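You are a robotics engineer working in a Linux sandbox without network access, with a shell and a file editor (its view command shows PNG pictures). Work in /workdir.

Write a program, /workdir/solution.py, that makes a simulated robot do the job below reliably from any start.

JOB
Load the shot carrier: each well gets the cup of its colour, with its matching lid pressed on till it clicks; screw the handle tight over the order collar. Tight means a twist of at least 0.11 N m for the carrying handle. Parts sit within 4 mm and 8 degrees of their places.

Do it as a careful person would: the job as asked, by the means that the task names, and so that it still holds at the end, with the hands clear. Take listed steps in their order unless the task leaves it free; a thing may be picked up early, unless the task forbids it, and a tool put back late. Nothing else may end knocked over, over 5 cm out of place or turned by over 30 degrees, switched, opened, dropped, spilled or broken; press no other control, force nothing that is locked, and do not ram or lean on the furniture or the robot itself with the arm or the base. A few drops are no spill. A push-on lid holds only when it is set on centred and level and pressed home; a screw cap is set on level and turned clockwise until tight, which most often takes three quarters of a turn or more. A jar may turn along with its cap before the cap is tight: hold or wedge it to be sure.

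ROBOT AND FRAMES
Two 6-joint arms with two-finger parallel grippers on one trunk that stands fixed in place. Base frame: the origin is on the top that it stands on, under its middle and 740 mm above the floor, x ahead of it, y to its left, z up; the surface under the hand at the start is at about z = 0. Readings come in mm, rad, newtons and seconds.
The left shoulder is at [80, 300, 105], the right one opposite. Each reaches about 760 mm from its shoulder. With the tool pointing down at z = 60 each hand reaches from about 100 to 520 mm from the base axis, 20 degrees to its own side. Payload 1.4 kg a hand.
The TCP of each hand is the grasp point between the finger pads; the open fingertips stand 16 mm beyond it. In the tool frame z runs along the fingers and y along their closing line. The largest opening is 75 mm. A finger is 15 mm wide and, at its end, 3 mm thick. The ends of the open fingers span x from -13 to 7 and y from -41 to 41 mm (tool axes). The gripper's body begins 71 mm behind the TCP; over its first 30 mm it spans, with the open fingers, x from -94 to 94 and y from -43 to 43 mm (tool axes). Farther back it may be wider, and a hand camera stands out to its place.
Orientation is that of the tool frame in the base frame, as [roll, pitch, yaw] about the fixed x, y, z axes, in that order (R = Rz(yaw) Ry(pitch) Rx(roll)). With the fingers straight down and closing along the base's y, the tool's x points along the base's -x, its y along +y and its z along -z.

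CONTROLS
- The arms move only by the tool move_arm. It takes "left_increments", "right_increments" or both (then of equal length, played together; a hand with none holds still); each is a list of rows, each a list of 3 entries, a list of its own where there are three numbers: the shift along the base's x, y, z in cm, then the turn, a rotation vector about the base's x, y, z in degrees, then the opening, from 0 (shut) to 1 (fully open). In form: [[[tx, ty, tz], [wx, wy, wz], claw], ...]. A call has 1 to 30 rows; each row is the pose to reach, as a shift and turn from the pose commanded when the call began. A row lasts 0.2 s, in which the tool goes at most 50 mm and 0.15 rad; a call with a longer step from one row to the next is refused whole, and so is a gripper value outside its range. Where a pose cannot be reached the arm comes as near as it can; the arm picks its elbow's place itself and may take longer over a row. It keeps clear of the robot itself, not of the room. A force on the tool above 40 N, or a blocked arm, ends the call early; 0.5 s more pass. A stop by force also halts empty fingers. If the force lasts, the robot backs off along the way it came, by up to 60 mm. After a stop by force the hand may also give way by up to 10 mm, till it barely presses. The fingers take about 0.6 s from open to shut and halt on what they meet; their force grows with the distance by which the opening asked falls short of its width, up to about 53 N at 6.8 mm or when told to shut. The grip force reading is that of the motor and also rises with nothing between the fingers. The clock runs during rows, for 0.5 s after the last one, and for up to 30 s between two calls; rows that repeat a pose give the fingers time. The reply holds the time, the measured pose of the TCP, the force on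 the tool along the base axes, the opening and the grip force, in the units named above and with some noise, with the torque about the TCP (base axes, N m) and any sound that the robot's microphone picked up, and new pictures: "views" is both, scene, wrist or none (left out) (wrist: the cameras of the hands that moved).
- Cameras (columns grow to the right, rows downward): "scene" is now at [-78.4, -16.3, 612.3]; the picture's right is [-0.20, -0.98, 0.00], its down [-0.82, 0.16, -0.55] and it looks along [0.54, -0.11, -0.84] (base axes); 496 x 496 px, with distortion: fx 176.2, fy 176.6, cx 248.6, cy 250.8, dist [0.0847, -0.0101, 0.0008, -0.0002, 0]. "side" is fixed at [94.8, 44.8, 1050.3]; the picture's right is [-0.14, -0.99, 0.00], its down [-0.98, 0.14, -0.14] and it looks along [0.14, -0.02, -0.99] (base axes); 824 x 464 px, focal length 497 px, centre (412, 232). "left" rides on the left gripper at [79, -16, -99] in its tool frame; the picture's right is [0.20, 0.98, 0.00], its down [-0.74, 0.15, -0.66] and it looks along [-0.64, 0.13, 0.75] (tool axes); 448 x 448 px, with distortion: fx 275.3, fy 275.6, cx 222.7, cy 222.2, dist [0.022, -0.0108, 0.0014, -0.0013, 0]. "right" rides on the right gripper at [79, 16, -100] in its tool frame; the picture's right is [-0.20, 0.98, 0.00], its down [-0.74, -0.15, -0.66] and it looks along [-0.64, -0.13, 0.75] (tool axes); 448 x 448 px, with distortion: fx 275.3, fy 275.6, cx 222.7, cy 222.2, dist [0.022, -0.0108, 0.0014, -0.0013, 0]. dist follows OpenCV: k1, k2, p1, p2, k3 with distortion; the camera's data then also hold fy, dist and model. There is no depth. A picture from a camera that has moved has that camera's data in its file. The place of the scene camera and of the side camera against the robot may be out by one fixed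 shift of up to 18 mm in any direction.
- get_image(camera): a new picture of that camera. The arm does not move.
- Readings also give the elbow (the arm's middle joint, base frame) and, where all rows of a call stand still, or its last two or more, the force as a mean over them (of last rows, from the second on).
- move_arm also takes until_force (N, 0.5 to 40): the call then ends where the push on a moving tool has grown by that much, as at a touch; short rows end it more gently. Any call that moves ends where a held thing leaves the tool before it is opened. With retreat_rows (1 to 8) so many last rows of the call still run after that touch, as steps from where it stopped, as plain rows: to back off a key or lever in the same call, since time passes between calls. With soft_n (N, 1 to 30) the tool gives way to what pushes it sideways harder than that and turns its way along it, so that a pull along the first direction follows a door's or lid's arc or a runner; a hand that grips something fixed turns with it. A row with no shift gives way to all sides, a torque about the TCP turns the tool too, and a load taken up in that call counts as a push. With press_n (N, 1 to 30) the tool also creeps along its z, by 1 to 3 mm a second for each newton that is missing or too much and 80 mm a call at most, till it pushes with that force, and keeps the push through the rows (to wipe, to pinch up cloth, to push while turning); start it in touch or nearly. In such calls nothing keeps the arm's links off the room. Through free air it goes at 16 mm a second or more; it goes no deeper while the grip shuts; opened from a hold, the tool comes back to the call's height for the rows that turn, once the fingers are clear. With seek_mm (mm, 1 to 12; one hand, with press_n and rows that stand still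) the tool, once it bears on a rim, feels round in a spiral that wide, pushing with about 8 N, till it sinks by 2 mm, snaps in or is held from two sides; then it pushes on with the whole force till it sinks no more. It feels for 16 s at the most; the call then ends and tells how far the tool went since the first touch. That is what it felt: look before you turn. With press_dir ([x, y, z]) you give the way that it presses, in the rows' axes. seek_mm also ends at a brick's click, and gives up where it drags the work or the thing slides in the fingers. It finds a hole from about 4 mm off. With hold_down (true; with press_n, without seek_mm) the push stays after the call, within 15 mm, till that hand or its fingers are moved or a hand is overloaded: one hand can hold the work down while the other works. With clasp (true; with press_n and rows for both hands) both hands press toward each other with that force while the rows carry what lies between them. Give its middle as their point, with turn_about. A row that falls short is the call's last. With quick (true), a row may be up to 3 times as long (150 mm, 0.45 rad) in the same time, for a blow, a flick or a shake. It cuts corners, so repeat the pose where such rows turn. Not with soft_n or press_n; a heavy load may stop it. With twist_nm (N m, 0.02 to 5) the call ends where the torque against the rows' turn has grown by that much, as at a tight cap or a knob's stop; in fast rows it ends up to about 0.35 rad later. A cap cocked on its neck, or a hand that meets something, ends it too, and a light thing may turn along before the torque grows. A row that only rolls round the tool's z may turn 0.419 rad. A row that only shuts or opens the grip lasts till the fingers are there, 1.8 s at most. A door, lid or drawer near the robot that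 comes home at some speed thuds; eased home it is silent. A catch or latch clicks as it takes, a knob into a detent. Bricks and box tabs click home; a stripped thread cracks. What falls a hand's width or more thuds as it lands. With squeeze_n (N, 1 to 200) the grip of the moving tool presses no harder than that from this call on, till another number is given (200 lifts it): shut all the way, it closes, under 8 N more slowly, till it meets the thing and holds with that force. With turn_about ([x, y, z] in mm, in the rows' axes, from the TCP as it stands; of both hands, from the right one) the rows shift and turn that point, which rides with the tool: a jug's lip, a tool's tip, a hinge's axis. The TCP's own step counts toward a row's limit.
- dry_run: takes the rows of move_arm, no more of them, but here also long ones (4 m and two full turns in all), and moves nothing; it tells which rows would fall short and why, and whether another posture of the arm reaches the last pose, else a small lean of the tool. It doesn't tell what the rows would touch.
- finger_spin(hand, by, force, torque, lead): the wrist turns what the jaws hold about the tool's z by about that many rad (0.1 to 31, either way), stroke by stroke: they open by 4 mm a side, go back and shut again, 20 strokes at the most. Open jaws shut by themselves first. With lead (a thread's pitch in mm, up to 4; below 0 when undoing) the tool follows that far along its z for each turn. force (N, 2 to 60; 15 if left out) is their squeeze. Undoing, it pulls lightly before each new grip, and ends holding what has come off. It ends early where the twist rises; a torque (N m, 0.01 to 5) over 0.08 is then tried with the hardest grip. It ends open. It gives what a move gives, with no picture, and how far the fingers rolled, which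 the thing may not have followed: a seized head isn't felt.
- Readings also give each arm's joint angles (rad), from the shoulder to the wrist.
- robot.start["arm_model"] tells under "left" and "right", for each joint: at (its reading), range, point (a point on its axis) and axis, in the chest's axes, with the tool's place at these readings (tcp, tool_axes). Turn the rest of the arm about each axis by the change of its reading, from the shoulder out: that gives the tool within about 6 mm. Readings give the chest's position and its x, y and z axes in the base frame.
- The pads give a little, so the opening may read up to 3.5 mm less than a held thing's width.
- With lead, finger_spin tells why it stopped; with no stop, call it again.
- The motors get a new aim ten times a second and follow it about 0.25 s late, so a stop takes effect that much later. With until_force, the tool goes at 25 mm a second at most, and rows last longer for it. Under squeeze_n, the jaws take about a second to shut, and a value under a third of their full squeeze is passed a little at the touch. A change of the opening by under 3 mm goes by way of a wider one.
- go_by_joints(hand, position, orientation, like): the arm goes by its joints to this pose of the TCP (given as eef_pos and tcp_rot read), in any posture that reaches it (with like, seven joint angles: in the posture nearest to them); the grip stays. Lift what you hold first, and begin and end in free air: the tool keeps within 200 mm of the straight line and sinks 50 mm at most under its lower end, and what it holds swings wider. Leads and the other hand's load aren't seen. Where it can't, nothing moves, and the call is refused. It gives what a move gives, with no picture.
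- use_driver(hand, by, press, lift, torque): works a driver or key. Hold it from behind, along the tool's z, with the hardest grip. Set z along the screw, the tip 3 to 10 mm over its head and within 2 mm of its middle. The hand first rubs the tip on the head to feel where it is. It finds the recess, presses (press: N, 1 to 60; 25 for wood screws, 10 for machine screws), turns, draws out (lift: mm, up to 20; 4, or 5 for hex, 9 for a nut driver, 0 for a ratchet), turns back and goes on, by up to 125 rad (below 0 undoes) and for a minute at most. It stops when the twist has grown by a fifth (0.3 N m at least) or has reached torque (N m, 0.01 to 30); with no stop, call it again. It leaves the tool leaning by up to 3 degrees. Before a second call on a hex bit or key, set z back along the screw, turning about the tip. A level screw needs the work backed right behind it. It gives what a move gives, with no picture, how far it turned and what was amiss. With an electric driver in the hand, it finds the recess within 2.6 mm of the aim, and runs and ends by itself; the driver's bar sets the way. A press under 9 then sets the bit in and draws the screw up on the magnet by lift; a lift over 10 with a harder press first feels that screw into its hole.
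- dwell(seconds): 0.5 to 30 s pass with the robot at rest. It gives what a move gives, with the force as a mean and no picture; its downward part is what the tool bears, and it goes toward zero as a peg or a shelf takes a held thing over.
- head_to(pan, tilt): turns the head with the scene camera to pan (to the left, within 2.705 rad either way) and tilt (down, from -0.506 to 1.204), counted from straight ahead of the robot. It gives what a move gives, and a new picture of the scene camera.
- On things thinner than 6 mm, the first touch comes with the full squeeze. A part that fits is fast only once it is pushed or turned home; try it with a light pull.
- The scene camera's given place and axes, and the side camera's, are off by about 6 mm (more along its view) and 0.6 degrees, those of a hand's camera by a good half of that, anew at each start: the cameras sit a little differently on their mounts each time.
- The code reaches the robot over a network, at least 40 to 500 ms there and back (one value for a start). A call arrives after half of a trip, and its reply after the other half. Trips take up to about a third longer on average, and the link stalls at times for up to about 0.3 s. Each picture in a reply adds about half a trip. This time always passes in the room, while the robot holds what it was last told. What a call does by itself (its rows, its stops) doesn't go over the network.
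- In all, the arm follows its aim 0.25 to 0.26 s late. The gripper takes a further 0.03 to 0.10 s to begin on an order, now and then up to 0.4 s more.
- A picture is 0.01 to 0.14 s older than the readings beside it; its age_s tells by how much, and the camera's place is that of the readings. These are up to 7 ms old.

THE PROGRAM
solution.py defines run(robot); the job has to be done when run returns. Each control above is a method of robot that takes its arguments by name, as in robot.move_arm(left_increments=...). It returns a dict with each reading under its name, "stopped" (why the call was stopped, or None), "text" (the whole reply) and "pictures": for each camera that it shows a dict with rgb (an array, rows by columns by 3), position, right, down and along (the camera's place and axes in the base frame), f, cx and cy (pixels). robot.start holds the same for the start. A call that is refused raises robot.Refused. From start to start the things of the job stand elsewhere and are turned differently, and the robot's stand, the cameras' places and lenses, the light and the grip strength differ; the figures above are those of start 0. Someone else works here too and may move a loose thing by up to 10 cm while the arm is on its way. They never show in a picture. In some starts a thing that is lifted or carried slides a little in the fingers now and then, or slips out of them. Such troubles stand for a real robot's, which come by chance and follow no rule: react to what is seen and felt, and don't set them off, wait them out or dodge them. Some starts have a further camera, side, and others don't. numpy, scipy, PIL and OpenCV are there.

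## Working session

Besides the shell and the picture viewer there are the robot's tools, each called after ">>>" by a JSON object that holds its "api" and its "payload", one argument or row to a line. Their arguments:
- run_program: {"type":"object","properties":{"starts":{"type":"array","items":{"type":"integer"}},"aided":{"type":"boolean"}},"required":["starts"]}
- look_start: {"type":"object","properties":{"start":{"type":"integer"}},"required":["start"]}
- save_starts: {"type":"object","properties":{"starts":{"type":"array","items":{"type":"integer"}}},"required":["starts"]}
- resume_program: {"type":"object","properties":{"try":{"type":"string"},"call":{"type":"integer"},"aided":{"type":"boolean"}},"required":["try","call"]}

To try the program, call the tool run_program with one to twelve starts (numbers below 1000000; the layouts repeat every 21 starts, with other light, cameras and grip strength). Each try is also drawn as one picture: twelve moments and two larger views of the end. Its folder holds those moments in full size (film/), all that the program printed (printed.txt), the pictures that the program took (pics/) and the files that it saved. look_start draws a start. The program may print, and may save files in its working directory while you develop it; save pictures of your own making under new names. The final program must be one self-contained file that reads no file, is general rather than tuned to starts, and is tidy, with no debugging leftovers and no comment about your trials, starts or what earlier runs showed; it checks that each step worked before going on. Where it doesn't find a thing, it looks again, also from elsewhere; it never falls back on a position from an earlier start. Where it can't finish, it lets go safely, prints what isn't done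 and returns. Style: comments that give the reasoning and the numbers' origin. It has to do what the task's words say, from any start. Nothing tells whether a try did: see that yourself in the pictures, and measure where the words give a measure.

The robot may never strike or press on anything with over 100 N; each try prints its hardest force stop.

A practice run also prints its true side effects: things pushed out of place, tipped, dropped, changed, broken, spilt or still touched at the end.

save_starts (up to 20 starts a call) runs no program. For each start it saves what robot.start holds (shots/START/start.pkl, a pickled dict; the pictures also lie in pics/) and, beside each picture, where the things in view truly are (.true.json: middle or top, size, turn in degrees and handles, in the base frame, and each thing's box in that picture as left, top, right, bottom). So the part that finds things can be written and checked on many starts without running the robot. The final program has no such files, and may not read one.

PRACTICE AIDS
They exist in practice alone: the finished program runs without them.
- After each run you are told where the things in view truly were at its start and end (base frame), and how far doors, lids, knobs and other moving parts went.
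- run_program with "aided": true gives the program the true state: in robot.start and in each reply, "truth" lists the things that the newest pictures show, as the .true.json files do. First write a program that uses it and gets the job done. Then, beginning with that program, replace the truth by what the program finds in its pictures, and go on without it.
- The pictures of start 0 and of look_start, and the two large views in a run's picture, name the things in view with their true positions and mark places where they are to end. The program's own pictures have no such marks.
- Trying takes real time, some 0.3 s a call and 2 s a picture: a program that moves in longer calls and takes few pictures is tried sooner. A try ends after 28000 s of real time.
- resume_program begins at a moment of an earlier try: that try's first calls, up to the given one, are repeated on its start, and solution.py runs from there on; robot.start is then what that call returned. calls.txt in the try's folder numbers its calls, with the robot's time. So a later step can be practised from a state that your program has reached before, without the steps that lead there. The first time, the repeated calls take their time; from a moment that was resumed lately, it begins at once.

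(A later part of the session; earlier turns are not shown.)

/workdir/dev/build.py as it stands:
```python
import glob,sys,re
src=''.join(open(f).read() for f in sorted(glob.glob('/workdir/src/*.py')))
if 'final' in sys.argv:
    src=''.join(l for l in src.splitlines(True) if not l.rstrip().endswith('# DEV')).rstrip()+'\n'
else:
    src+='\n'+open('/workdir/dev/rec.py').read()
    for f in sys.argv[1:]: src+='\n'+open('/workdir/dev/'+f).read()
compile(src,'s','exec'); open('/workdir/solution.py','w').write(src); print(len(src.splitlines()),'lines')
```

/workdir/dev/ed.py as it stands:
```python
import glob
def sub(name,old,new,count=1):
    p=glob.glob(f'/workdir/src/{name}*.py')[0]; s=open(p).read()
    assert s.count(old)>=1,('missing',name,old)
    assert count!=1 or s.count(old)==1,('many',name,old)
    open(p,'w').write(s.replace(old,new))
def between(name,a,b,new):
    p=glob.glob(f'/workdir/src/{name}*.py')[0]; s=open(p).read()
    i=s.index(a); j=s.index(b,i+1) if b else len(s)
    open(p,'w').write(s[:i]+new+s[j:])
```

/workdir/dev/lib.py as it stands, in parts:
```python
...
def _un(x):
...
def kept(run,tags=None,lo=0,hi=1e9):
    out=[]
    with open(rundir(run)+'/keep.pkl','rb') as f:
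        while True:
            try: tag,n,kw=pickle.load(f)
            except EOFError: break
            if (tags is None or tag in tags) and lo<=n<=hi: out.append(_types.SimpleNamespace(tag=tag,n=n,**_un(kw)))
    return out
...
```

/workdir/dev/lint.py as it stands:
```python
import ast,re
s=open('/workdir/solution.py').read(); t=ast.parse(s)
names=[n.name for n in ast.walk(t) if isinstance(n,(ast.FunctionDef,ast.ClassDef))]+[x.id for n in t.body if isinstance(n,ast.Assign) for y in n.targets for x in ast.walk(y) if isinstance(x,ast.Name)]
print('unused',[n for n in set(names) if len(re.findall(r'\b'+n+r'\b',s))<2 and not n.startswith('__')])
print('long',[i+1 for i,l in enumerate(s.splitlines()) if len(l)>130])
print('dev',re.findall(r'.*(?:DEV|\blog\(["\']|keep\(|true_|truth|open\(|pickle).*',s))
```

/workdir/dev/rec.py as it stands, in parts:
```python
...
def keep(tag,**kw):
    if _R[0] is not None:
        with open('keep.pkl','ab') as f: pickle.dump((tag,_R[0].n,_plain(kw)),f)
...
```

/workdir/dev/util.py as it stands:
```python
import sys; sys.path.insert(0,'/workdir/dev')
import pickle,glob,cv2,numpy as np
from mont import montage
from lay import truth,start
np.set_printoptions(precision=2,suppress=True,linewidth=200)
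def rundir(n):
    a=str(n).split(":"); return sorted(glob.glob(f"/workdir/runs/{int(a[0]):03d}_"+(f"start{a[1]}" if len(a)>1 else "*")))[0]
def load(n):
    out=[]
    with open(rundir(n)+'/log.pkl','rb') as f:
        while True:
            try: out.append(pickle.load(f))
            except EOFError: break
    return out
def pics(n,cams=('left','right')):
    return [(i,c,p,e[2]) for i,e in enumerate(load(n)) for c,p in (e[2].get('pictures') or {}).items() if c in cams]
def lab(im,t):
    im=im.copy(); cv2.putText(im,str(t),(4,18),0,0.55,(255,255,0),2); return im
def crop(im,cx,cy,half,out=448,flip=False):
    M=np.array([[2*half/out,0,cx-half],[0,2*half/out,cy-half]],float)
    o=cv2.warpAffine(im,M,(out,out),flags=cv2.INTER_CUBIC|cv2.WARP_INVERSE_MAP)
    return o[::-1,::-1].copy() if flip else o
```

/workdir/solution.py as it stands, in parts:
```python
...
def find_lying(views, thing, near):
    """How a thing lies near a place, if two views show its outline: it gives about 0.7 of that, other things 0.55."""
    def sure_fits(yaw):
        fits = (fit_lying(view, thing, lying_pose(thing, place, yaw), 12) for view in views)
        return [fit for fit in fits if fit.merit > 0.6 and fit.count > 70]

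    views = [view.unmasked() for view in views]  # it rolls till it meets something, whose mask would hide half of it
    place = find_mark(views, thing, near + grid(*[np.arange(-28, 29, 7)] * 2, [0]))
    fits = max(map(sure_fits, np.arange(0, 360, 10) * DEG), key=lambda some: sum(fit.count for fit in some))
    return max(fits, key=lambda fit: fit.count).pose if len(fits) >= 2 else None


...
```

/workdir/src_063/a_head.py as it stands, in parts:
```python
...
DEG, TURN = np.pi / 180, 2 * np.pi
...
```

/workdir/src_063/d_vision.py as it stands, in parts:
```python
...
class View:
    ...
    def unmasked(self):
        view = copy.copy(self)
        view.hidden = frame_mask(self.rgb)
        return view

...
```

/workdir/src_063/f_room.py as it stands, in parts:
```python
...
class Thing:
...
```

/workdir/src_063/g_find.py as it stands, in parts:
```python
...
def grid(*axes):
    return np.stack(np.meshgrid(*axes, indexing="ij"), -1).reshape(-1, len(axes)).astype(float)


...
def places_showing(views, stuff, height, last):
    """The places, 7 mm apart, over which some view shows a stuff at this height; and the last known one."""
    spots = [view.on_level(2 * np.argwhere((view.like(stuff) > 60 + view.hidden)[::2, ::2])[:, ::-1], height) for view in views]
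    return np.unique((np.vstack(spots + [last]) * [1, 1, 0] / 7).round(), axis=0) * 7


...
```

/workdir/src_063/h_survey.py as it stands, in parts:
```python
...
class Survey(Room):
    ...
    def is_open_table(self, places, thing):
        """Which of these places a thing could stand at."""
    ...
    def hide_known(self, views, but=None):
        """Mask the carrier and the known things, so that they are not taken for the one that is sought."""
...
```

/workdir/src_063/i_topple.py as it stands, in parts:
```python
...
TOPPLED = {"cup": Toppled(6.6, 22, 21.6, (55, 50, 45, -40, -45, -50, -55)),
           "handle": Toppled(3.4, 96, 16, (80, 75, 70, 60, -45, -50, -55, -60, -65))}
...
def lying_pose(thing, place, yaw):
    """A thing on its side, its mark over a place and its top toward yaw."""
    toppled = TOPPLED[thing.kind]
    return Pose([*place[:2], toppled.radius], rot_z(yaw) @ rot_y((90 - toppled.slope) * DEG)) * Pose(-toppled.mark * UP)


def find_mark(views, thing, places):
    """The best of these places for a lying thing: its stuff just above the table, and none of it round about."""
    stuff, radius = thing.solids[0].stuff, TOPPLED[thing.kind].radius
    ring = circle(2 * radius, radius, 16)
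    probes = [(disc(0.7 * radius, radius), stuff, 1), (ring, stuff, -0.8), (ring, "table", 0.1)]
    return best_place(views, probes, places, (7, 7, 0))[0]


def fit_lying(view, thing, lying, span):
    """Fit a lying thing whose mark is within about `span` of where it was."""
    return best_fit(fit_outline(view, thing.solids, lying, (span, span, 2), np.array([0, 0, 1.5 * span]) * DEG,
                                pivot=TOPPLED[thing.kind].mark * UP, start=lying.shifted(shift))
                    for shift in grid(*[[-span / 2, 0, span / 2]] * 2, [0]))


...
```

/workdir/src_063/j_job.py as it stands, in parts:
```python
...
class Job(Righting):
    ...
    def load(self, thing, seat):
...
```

View /workdir/out/ly96.png

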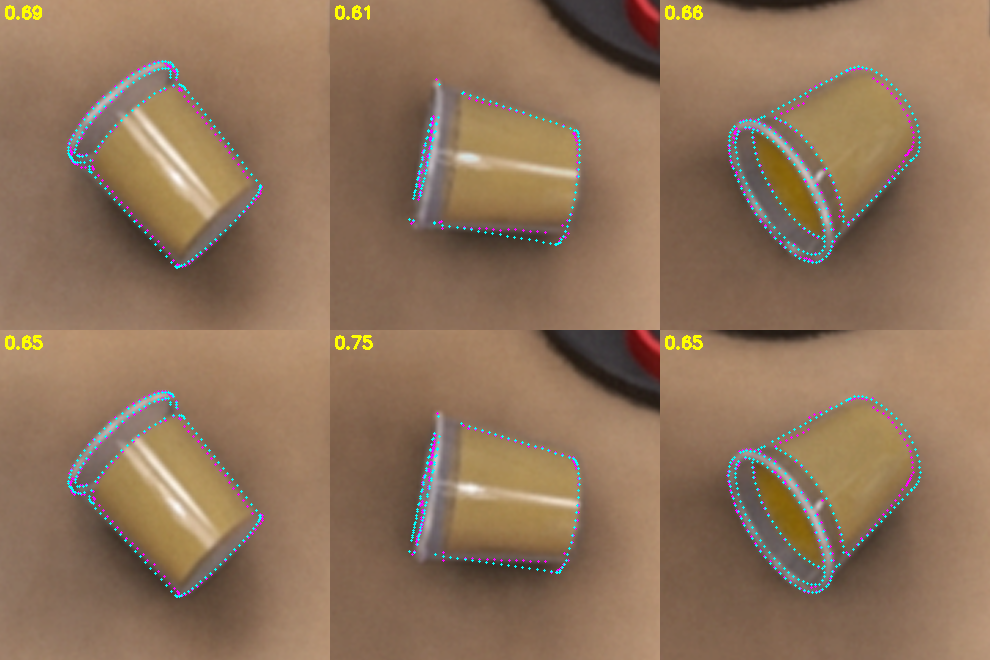

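```bash
cd /workdir/dev; cat > t97.py <<'E'
from lib import *
import multiprocessing as mp, os, time, lib
lib.true_rel=lambda n:None
def recs(f):
    if not os.path.exists(f): return
    with open(f,'rb') as fh:
        while True:
            try: yield pickle.load(fh)
            except Exception: return
R=[]
if 'h' in sys.argv[1]: R+=[r for r in pickle.load(open('/workdir/out/cache_hseek.pkl','rb'))]
if 'c' in sys.argv[1]:
    for run in ('062_start4040','055_start3026','055_start3028','055_start3029','055_start3034','056_start3026','056_start3028','056_start3029','056_start3034'):
        R+=[(run,*r) for r in recs(f'/workdir/runs/{run}/keep.pkl') if r[0]=='find lying'][:4]
    R+=[('054_start3031',*r) for r in recs(f'/workdir/runs/054_start3031/keep.pkl') if r[0]=='seek' and r[1] in(204,229)]
    for run in ('029_start85','054_start3029','054_start3026'):
        R+=[(run,*r) for r in recs(f'/workdir/runs/{run}/keep.pkl') if r[0]=='seek' and 'cup' in r[2]['name']][:3]
def one(i):
    run,tag,n,kw=R[i]
    if not kw['views']: return None
    k=lib._un(kw); job=k['job']; job.__class__=Job; name=k.get('name','handle')
    h=job.things.get(name) or (Thing('handle',None,[0,0,0]) if name=='handle' else Thing('cup',name.split()[0],[0,0,0]))
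    views=k['views']; t=time.time(); s=f"{run[:3]}:{run[9:]} {tag[:4]} {n} {h.name} {len(views)} "
    if len(views)>6: return None
    r=TOPPLED[h.kind].radius
    views=job.hide_known(views,h); places=places_showing(views,h.solids[0].stuff,r,h.place)
    near=find_mark(views,h,np.vstack([places[job.is_open_table(places,h)],h.place]))
    views=[v.unmasked() for v in views]
    place=find_mark(views,h,near+grid(*[np.arange(-28,29,7)]*2,[0]))
    rough=[[fit_lying(v,h,lying_pose(h,place,y),12) for v in views] for y in np.arange(0,360,10)*DEG]
    old=max(([f for f in fs if f.merit>0.6 and f.count>70] for fs in rough),key=lambda fs:sum(f.count for f in fs))
    rough=sorted(sum(rough,[]),key=lambda f:-f.merit*(f.count>50))[:8]
    fine=[[fit_lying(v,h,f.pose,5) for v in views] for f in rough]
    def pooled(fs): return sum(f.count for f in fs)/max(sum(f.count/max(f.share,0.05) for f in fs),1)
    new=max(fine,key=pooled)
    return s+f"{near[:2].round()} old {len(old)} pooled {pooled(new):.2f} "+' '.join(f"{f.merit:.2f}/{f.count}" for f in new)
if __name__=='__main__':
    print(len(R))
    with mp.Pool(2) as P:
        for r in P.imap(one,range(len(R))):
            if r: print(r,flush=True)
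E
timeout 570 python3 t97.py c; grep -h "seek lying" ../runs/05[56]_*/out.txt | cut -c1-130 | head -40
```

```text
44
062:4040 find 210 yellow cup 3 [322. 250.] old 1 pooled 0.68 0.72/115 0.62/88 0.67/143
062:4040 find 310 yellow cup 3 [323. 249.] old 2 pooled 0.68 0.67/107 0.78/55 0.65/139
055:3026 find 241 red cup 3 [ -15. -130.] old 2 pooled 0.71 0.75/155 0.43/37 0.81/74
055:3026 find 382 yellow cup 3 [304. -64.] old 1 pooled 0.73 0.62/130 0.57/119 0.84/180
055:3026 find 460 yellow cup 3 [302. -65.] old 1 pooled 0.76 0.63/120 0.70/138 0.91/189
055:3026 find 538 yellow cup 3 [302. -64.] old 3 pooled 0.75 0.64/124 0.66/132 0.90/187
055:3028 find 284 green cup 3 [126. 235.] old 3 pooled 0.88 0.92/137 0.85/100 0.81/75
055:3028 find 368 green cup 3 [126. 236.] old 2 pooled 0.89 0.92/140 0.87/101 0.82/76
055:3028 find 453 green cup 3 [126. 238.] old 2 pooled 0.89 0.90/135 0.88/101 0.86/79
055:3028 find 537 green cup 3 [126. 236.] old 2 pooled 0.90 0.94/141 0.86/99 0.82/77
055:3029 find 180 green cup 3 [337.  96.] old 3 pooled 0.84 0.84/124 0.85/129 0.82/108
055:3029 find 259 green cup 3 [338.  94.] old 3 pooled 0.85 0.84/125 0.87/132 0.83/110
055:3029 find 338 green cup 3 [339.  94.] old 3 pooled 0.84 0.83/123 0.83/126 0.84/112
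055:3029 find 417 green cup 3 [338.  94.] old 3 pooled 0.83 0.82/124 0.82/124 0.84/111
056:3026 find 223 red cup 3 [589. 193.] old 0 pooled 0.36 0.28/60 0.44/74 0.30/35
056:3026 find 288 red cup 3 [583. 189.] old 0 pooled 0.34 0.26/57 0.47/75 0.23/28
056:3026 find 353 red cup 3 [ 589. -224.] old 0 pooled 0.47 0.00/0 0.00/0 0.42/75
056:3026 find 418 red cup 3 [ 588. -224.] old 0 pooled 0.88 0.00/0 0.00/0 0.88/58
056:3028 find 293 green cup 4 [119. 220.] old 3 pooled 0.89 0.94/101 0.86/101 0.87/77 0.80/74
056:3028 find 381 green cup 4 [119. 220.] old 4 pooled 0.89 0.89/111 0.88/104 0.84/76 0.82/76
056:3028 find 470 green cup 4 [119. 220.] old 4 pooled 0.88 0.91/112 0.89/103 0.81/74 0.83/77
056:3028 find 557 green cup 4 [119. 220.] old 4 pooled 0.87 0.92/110 0.86/101 0.84/76 0.83/75
056:3029 find 177 green cup 3 [328. 100.] old 3 pooled 0.83 0.81/124 0.84/129 0.82/123
056:3029 find 351 red cup 3 [227.  75.] old 3 pooled 0.81 0.86/92 0.76/120 0.79/118
056:3029 find 645 handle 3 [ 235. -436.] old 3 pooled 0.74 0.83/163 0.68/133 0.67/103
054:3031 seek 204 red cup 3 [466. 226.] old 3 pooled 0.81 0.89/103 0.76/132 0.78/168
054:3031 seek 229 red cup 3 [468. 223.] old 3 pooled 0.69 0.79/90 0.67/83 0.62/123
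029:85 seek 57 green cup 3 [636.  41.] old 0 pooled 0.76 0.56/57 0.73/69 0.62/60
029:85 seek 64 red cup 3 [ 545. -202.] old 1 pooled 0.63 0.54/65 0.53/74 0.72/89
029:85 seek 72 yellow cup 3 [818.  22.] old 1 pooled 0.85 0.88/76 0.64/63 0.64/63
054:3029 seek 62 green cup 3 [210. 271.] old 0 pooled 0.40 0.39/67 0.33/68 0.37/54
054:3029 seek 113 green cup 3 [249. 235.] old 0 pooled 0.44 0.37/68 0.52/78 0.38/56
054:3029 seek 163 red cup 3 [307. 150.] old 1 pooled 0.52 0.46/72 0.63/90 0.40/54
054:3026 seek 62 red cup 3 [343. 195.] old 1 pooled 0.55 0.61/87 0.44/73 0.56/39
054:3026 seek 107 green cup 3 [ 297. -126.] old 0 pooled 0.71 0.52/91 0.81/72 0.75/82
054:3026 seek 130 green cup 3 [ 276. -111.] old 1 pooled 0.50 0.43/68 0.58/81 0.41/56
[223 508s] seek lying [620. 217.   0.] {'at': [-202.0, -518.0], 'z': [-754.0, -682.0], 'tilt': 83, 'yaw': -63.0, 'carrier': [402.0
[288 667s] seek lying [620. 217.   0.] {'at': [-202.0, -518.0], 'z': [-754.0, -682.0], 'tilt': 83, 'yaw': -63.0, 'carrier': [402.0
[353 830s] seek lying [617. 215.   0.] {'at': [-202.0, -518.0], 'z': [-754.0, -682.0], 'tilt': 83, 'yaw': -63.0, 'carrier': [402.0
[418 994s] seek lying [619. 219.   0.] {'at': [-202.0, -518.0], 'z': [-754.0, -682.0], 'tilt': 83, 'yaw': -63.0, 'carrier': [402.0
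[483 1158s] seek lying [616. 220.   0.] {'at': [-202.0, -518.0], 'z': [-754.0, -682.0], 'tilt': 83, 'yaw': -63.0, 'carrier': [402.
[548 1322s] seek lying [619. 217.   0.] {'at': [-202.0, -518.0], 'z': [-754.0, -682.0], 'tilt': 83, 'yaw': -63.0, 'carrier': [402.
[293 730s] seek lying [127. 217.   0.] {'at': [118.0, 218.0], 'z': [-16.0, 59.0], 'tilt': 83, 'yaw': -21.0, 'carrier': [439.0, -59
[381 986s] seek lying [122. 218.   0.] {'at': [118.0, 218.0], 'z': [-16.0, 59.0], 'tilt': 83, 'yaw': -21.0, 'carrier': [439.0, -59
[470 1244s] seek lying [123. 218.   0.] {'at': [118.0, 218.0], 'z': [-16.0, 59.0], 'tilt': 83, 'yaw': -21.0, 'carrier': [439.0, -5
[557 1493s] seek lying [124. 218.   0.] {'at': [118.0, 218.0], 'z': [-16.0, 59.0], 'tilt': 83, 'yaw': -21.0, 'carrier': [439.0, -5
[644 1748s] seek lying [123. 220.   0.] {'at': [118.0, 218.0], 'z': [-16.0, 59.0], 'tilt': 83, 'yaw': -21.0, 'carrier': [439.0, -5
[732 2000s] seek lying [124. 218.   0.] {'at': [118.0, 218.0], 'z': [-16.0, 59.0], 'tilt': 83, 'yaw': -21.0, 'carrier': [439.0, -5
[177 408s] seek lying [332. 104.   0.] {'at': [321.0, 90.0], 'z': [-11.0, 53.0], 'tilt': 83, 'yaw': 35.0, 'carrier': [409.0, -107.
[351 857s] seek lying [227.  75.   0.] {'at': [223.0, 66.0], 'z': [-10.0, 54.0], 'tilt': 83, 'yaw': -142.0, 'carrier': [409.0, -10
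[645 1628s] seek lying [ 235. -437.    0.] {'at': [255.0, -419.0], 'z': [-11.0, 38.0], 'tilt': 86, 'yaw': -36.0, 'carrier': [409.0
[334 918s] seek lying [91.  7.  0.] {'at': [73.0, 19.0], 'z': [-16.0, 59.0], 'tilt': 83, 'yaw': -165.0, 'carrier': [369.0, -18.0, 
[470 1336s] seek lying [91.  8.  0.] {'at': [73.0, 19.0], 'z': [-16.0, 59.0], 'tilt': 83, 'yaw': -165.0, 'carrier': [369.0, -18.0,
[618 1802s] seek lying [92. 10.  0.] {'at': [73.0, 19.0], 'z': [-16.0, 59.0], 'tilt': 83, 'yaw': -165.0, 'carrier': [369.0, -18.0,
[753 2218s] seek lying [89.  6.  0.] {'at': [73.0, 19.0], 'z': [-16.0, 59.0], 'tilt': 83, 'yaw': -165.0, 'carrier': [369.0, -18.0,
[904 2691s] seek lying [91. 10.  0.] {'at': [73.0, 19.0], 'z': [-16.0, 59.0], 'tilt': 83, 'yaw': -165.0, 'carrier': [369.0, -18.0,
```

```bash
cd /workdir/dev; timeout 575 python3 t97.py h
```

```text
172
027:106 seek 58 handle 3 [ 464. -278.] old 0 pooled 0.57 0.54/63 0.55/64 0.00/0
027:106 seek 231 handle 3 [  96. -177.] old 0 pooled 0.42 0.40/57 0.45/65 0.38/57
027:109 seek 264 handle 3 [297. -32.] old 0 pooled 0.32 0.29/53 0.23/38 0.37/57
027:109 seek 317 handle 3 [335. -16.] old 1 pooled 0.56 0.46/83 0.44/78 0.79/92
027:109 seek 344 handle 3 [ 136. -739.] old 0 pooled 0.50 0.50/63 0.48/61 0.49/66
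027:109 seek 352 handle 3 [ 353. -746.] old 0 pooled 0.40 0.32/48 0.38/67 0.47/79
027:109 seek 358 handle 3 [ 274. -802.] old 0 pooled 0.34 0.69/17 0.27/35 0.32/55
027:109 seek 375 handle 3 [335. -16.] old 1 pooled 0.55 0.40/83 0.43/75 0.78/91
027:109 seek 401 handle 3 [ 177. -753.] old 0 pooled 0.40 0.36/61 0.30/52 0.46/87
027:109 seek 409 handle 3 [  57. -455.] old 0 pooled 0.42 0.46/58 0.48/60 0.25/39
027:109 seek 417 handle 3 [ 597. -745.] old 0 pooled 0.37 0.26/47 0.35/61 0.48/84
027:109 seek 434 handle 3 [335. -17.] old 1 pooled 0.53 0.42/74 0.45/72 0.77/88
027:109 seek 460 handle 3 [ 177. -754.] old 0 pooled 0.44 0.39/63 0.44/72 0.46/84
027:109 seek 468 handle 3 [  57. -451.] old 0 pooled 0.44 0.49/62 0.49/63 0.21/39
027:109 seek 500 handle 3 [ 135. -741.] old 0 pooled 0.50 0.47/61 0.47/61 0.52/65
027:109 seek 508 handle 3 [ 507. -737.] old 0 pooled 0.40 0.20/43 0.40/64 0.48/78
027:109 seek 514 handle 3 [ 231. -802.] old 0 pooled 0.38 0.00/0 0.39/12 0.34/14
027:109 seek 540 handle 3 [ 180. -753.] old 0 pooled 0.41 0.34/56 0.43/72 0.44/79
027:109 seek 548 handle 3 [ 140. -738.] old 0 pooled 0.49 0.45/63 0.44/62 0.47/57
027:109 seek 556 handle 3 [333. -29.] old 0 pooled 0.72 0.72/47 0.00/0 0.00/0
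027:111 seek 73 handle 3 [548. -95.] old 0 pooled 0.49 0.00/0 0.53/70 0.36/60
027:113 seek 70 handle 3 [ -13. -194.] old 0 pooled 0.41 0.28/56 0.33/61 0.57/97
027:114 seek 59 handle 3 [430.  17.] old 0 pooled 0.35 0.29/65 0.30/50 0.43/63
027:115 seek 57 handle 1 [ 129. -703.] old 0 pooled 0.75 0.75/15
027:115 seek 227 handle 3 [ 162. -707.] old 0 pooled 0.36 0.28/45 0.31/51 0.43/90
027:115 seek 236 handle 3 [ 184. -707.] old 0 pooled 0.31 0.28/45 0.37/61 0.21/45
027:115 seek 262 handle 3 [ 191. -702.] old 0 pooled 0.44 0.00/0 0.36/30 0.47/82
027:115 seek 269 handle 3 [763. 210.] old 0 pooled 0.46 0.56/95 0.30/59 0.00/0
028:120 seek 67 handle 3 [  535. -1048.] old 0 pooled 0.52 0.00/0 0.00/0 0.52/90
028:122 seek 67 handle 3 [ 513. -637.] old 0 pooled 0.42 0.00/0 0.30/32 0.42/82
028:123 seek 61 handle 3 [584.  -2.] old 0 pooled 0.40 0.50/60 0.29/36 0.00/0
028:124 seek 60 handle 3 [ 422. -579.] old 0 pooled 0.41 0.00/0 0.00/0 0.41/70
028:125 seek 60 handle 3 [ 671. -175.] old 0 pooled 0.81 0.00/0 0.00/0 0.81/51
028:127 seek 67 handle 3 [ 488. -286.] old 0 pooled 0.72 0.71/48 0.70/47 0.00/0
029:127 seek 67 handle 3 [  28. -143.] old 0 pooled 0.49 0.58/114 0.61/117 0.22/42
029:148 seek 56 handle 3 [   0. -125.] old 0 pooled 0.47 0.54/109 0.54/105 0.29/52
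029:169 seek 71 handle 3 [  11. -129.] old 0 pooled 0.37 0.35/72 0.38/77 0.00/0
029:43 seek 64 handle 3 [  11. -121.] old 0 pooled 0.45 0.54/105 0.57/109 0.18/35
029:64 seek 81 handle 3 [  21. -132.] old 0 pooled 0.45 0.55/92 0.55/93 0.07/42
033:132 seek 75 handle 3 [ 629. -232.] old 0 pooled 0.47 0.00/0 0.39/69 0.51/87
033:134 seek 63 handle 3 [ -15. -187.] old 0 pooled 0.38 0.42/71 0.40/67 0.23/55
033:135 seek 60 handle 3 [ 461. -136.] old 0 pooled 0.35 0.19/37 0.49/97 0.22/67
033:136 seek 60 handle 3 [757. 228.] old 0 pooled 0.47 0.54/91 0.35/64 0.00/0
033:141 seek 67 handle 3 [ 644. -607.] old 0 pooled 0.42 0.00/0 0.27/42 0.58/79
033:190 seek 80 handle 3 [ 128. -391.] old 0 pooled 0.40 0.47/61 0.44/59 0.14/32
033:190 seek 259 handle 3 [ 458. -284.] old 0 pooled 0.62 0.60/77 0.62/79 0.00/0
033:190 seek 280 handle 3 [ 455. -291.] old 0 pooled 0.40 0.00/0 0.32/64 0.45/79
033:190 seek 393 handle 3 [ 465. -289.] old 0 pooled 0.53 0.54/92 0.54/93 0.48/79
033:190 seek 416 handle 3 [ 180. -219.] old 3 pooled 0.71 0.77/133 0.72/124 0.64/119
033:190 seek 431 handle 3 [ 181. -218.] old 3 pooled 0.71 0.70/123 0.72/126 0.70/127
033:190 seek 446 handle 3 [ 179. -216.] old 3 pooled 0.71 0.72/125 0.71/124 0.68/122
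033:190 seek 461 handle 3 [ 180. -217.] old 3 pooled 0.71 0.71/123 0.73/125 0.68/122
033:190 seek 477 handle 4 [ 179. -217.] old 4 pooled 0.72 0.66/97 0.72/126 0.72/126 0.70/129
033:190 seek 493 handle 4 [ 180. -217.] old 4 pooled 0.73 0.76/115 0.72/126 0.72/125 0.69/123
034:143 seek 67 handle 3 [ 514. -645.] old 0 pooled 0.40 0.00/0 0.39/63 0.41/68
034:146 seek 61 handle 3 [ 691. -183.] old 0 pooled 0.40 0.00/0 0.00/0 0.40/65
034:149 seek 69 handle 3 [ 674. -630.] old 0 pooled 0.47 0.37/75 0.51/89 0.00/0
034:153 seek 71 handle 3 [ 200. -582.] old 0 pooled 0.42 0.00/0 0.00/0 0.42/25
034:155 seek 67 handle 2 [  -8. -272.] old 0 pooled 0.54 0.53/13 0.00/0
034:155 seek 260 handle 4 [ 183. -265.] old 0 pooled 0.30 0.00/0 0.00/0 0.00/0 0.28/21
034:157 seek 60 handle 3 [772. 244.] old 0 pooled 0.43 0.49/82 0.35/61 0.00/0
034:190 seek 82 handle 3 [ 459. -301.] old 0 pooled 0.41 0.53/19 0.34/58 0.42/75
034:190 seek 105 handle 3 [ 468. -294.] old 0 pooled 0.49 0.37/64 0.59/73 0.00/0
034:211 seek 69 handle 2 [  -0. -257.] old 0 pooled 0.50 0.50/15 0.00/0
034:232 seek 55 handle 2 [199. 340.] old 0 pooled 0.56 0.56/80 0.00/0
044:1007 seek 186 handle 3 [ 647. -171.] old 0 pooled 0.57 0.00/0 0.00/0 0.57/97
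045:1007 seek 74 handle 3 [ 691. -315.] old 0 pooled 0.46 0.00/0 0.00/0 0.46/61
045:2035 seek 61 handle 3 [ 381. -589.] old 0 pooled 0.46 0.00/0 0.00/0 0.45/65
045:2055 seek 80 handle 3 [ 519. -497.] old 0 pooled 0.24 0.00/0 0.25/29 0.22/40
045:2110 seek 68 handle 3 [760. 233.] old 0 pooled 0.45 0.50/81 0.33/68 0.31/7
045:2127 seek 73 handle 3 [ 601. -232.] old 0 pooled 0.40 0.00/0 0.26/49 0.50/86
046:2014 seek 61 handle 3 [ 370. -592.] old 0 pooled 0.61 0.00/0 0.00/0 0.60/67
```

```bash
cd /workdir/dev; cat > e200.py <<'E'
from ed import *
sub('i_topple','''    """How a thing lies near a place, if two views show its outline: it gives about 0.7 of that, other things 0.55."""
    def sure_fits(yaw):
        fits = (fit_lying(view, thing, lying_pose(thing, place, yaw), 12) for view in views)
        return [fit for fit in fits if fit.merit > 0.6 and fit.count > 70]
''','''    """How a thing lies near a place, if the views agree on it; else None.

    A close view has about 0.7 of its outline, on 100 to 190 points, so 200 points take two views.
    """
    def sure_fits(rough):
        fits = (fit_lying(view, thing, rough.pose, 5) for view in views)
        return [fit for fit in fits if fit.merit > 0.6 and fit.count > 70]

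    def points(fits):
        return sum(fit.count for fit in fits)
''')
sub('i_topple','''    fits = max(map(sure_fits, np.arange(0, 360, 10) * DEG), key=lambda some: sum(fit.count for fit in some))
''','''    guesses = [lying_pose(thing, place, yaw) for yaw in np.arange(0, 360, 10) * DEG]
    roughs = sorted((fit_lying(view, thing, guess, 12) for view in views for guess in guesses),
                    key=lambda fit: -fit.merit * (fit.count > 50))
    fits = max(map(sure_fits, roughs[:8]), key=points)
''')
sub('i_topple','''.pose if len(fits) >= 2 else None''','''.pose if points(fits) > 200 else None''')
E
python3 e200.py; cat > t98.py <<'E'
from lib import *
import lib,time
lib.true_rel=lambda n:None; lib.log=print
for run in ('62:4040','56:3029'):
  for k in kept(run,['find lying']):
    job=k.job; h=job.things.get(k.name) or Thing('cup',k.name.split()[0],[0,0,0]); t=time.time()
    p=find_lying(k.views,h,k.near); print(run,k.name,p and p.p.round(),round(time.time()-t))
E
python3 t98.py; python3 build.py final && python3 lint.py; md5sum ../solution.py
```

```text
find lying [322. 250.   0.] ['0.72/115/79', '0.62/88/74', '0.67/143/80']
62:4040 yellow cup [317. 216.  18.] 19
find lying [322. 249.   0.] ['0.67/107/80', '0.65/139/80']
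62:4040 yellow cup [317. 215.  18.] 20
find lying [327. 102.   0.] ['0.82/127/-57', '0.84/129/-57', '0.83/125/-58']
56:3029 green cup [313. 125.  18.] 19
find lying [227.  75.   0.] ['0.86/92/-85', '0.76/120/-85', '0.79/118/-84']
56:3029 red cup [227. 105.  18.] 18
find lying [ 235. -436.    0.] ['0.83/163/-127', '0.68/133/-127', '0.67/103/-127']
56:3029 handle [ 294. -360.    9.] 22
2021 lines
unused []
long []
dev []
66a597cb77da813eba8690a8bc849c83  ../solution.py
```

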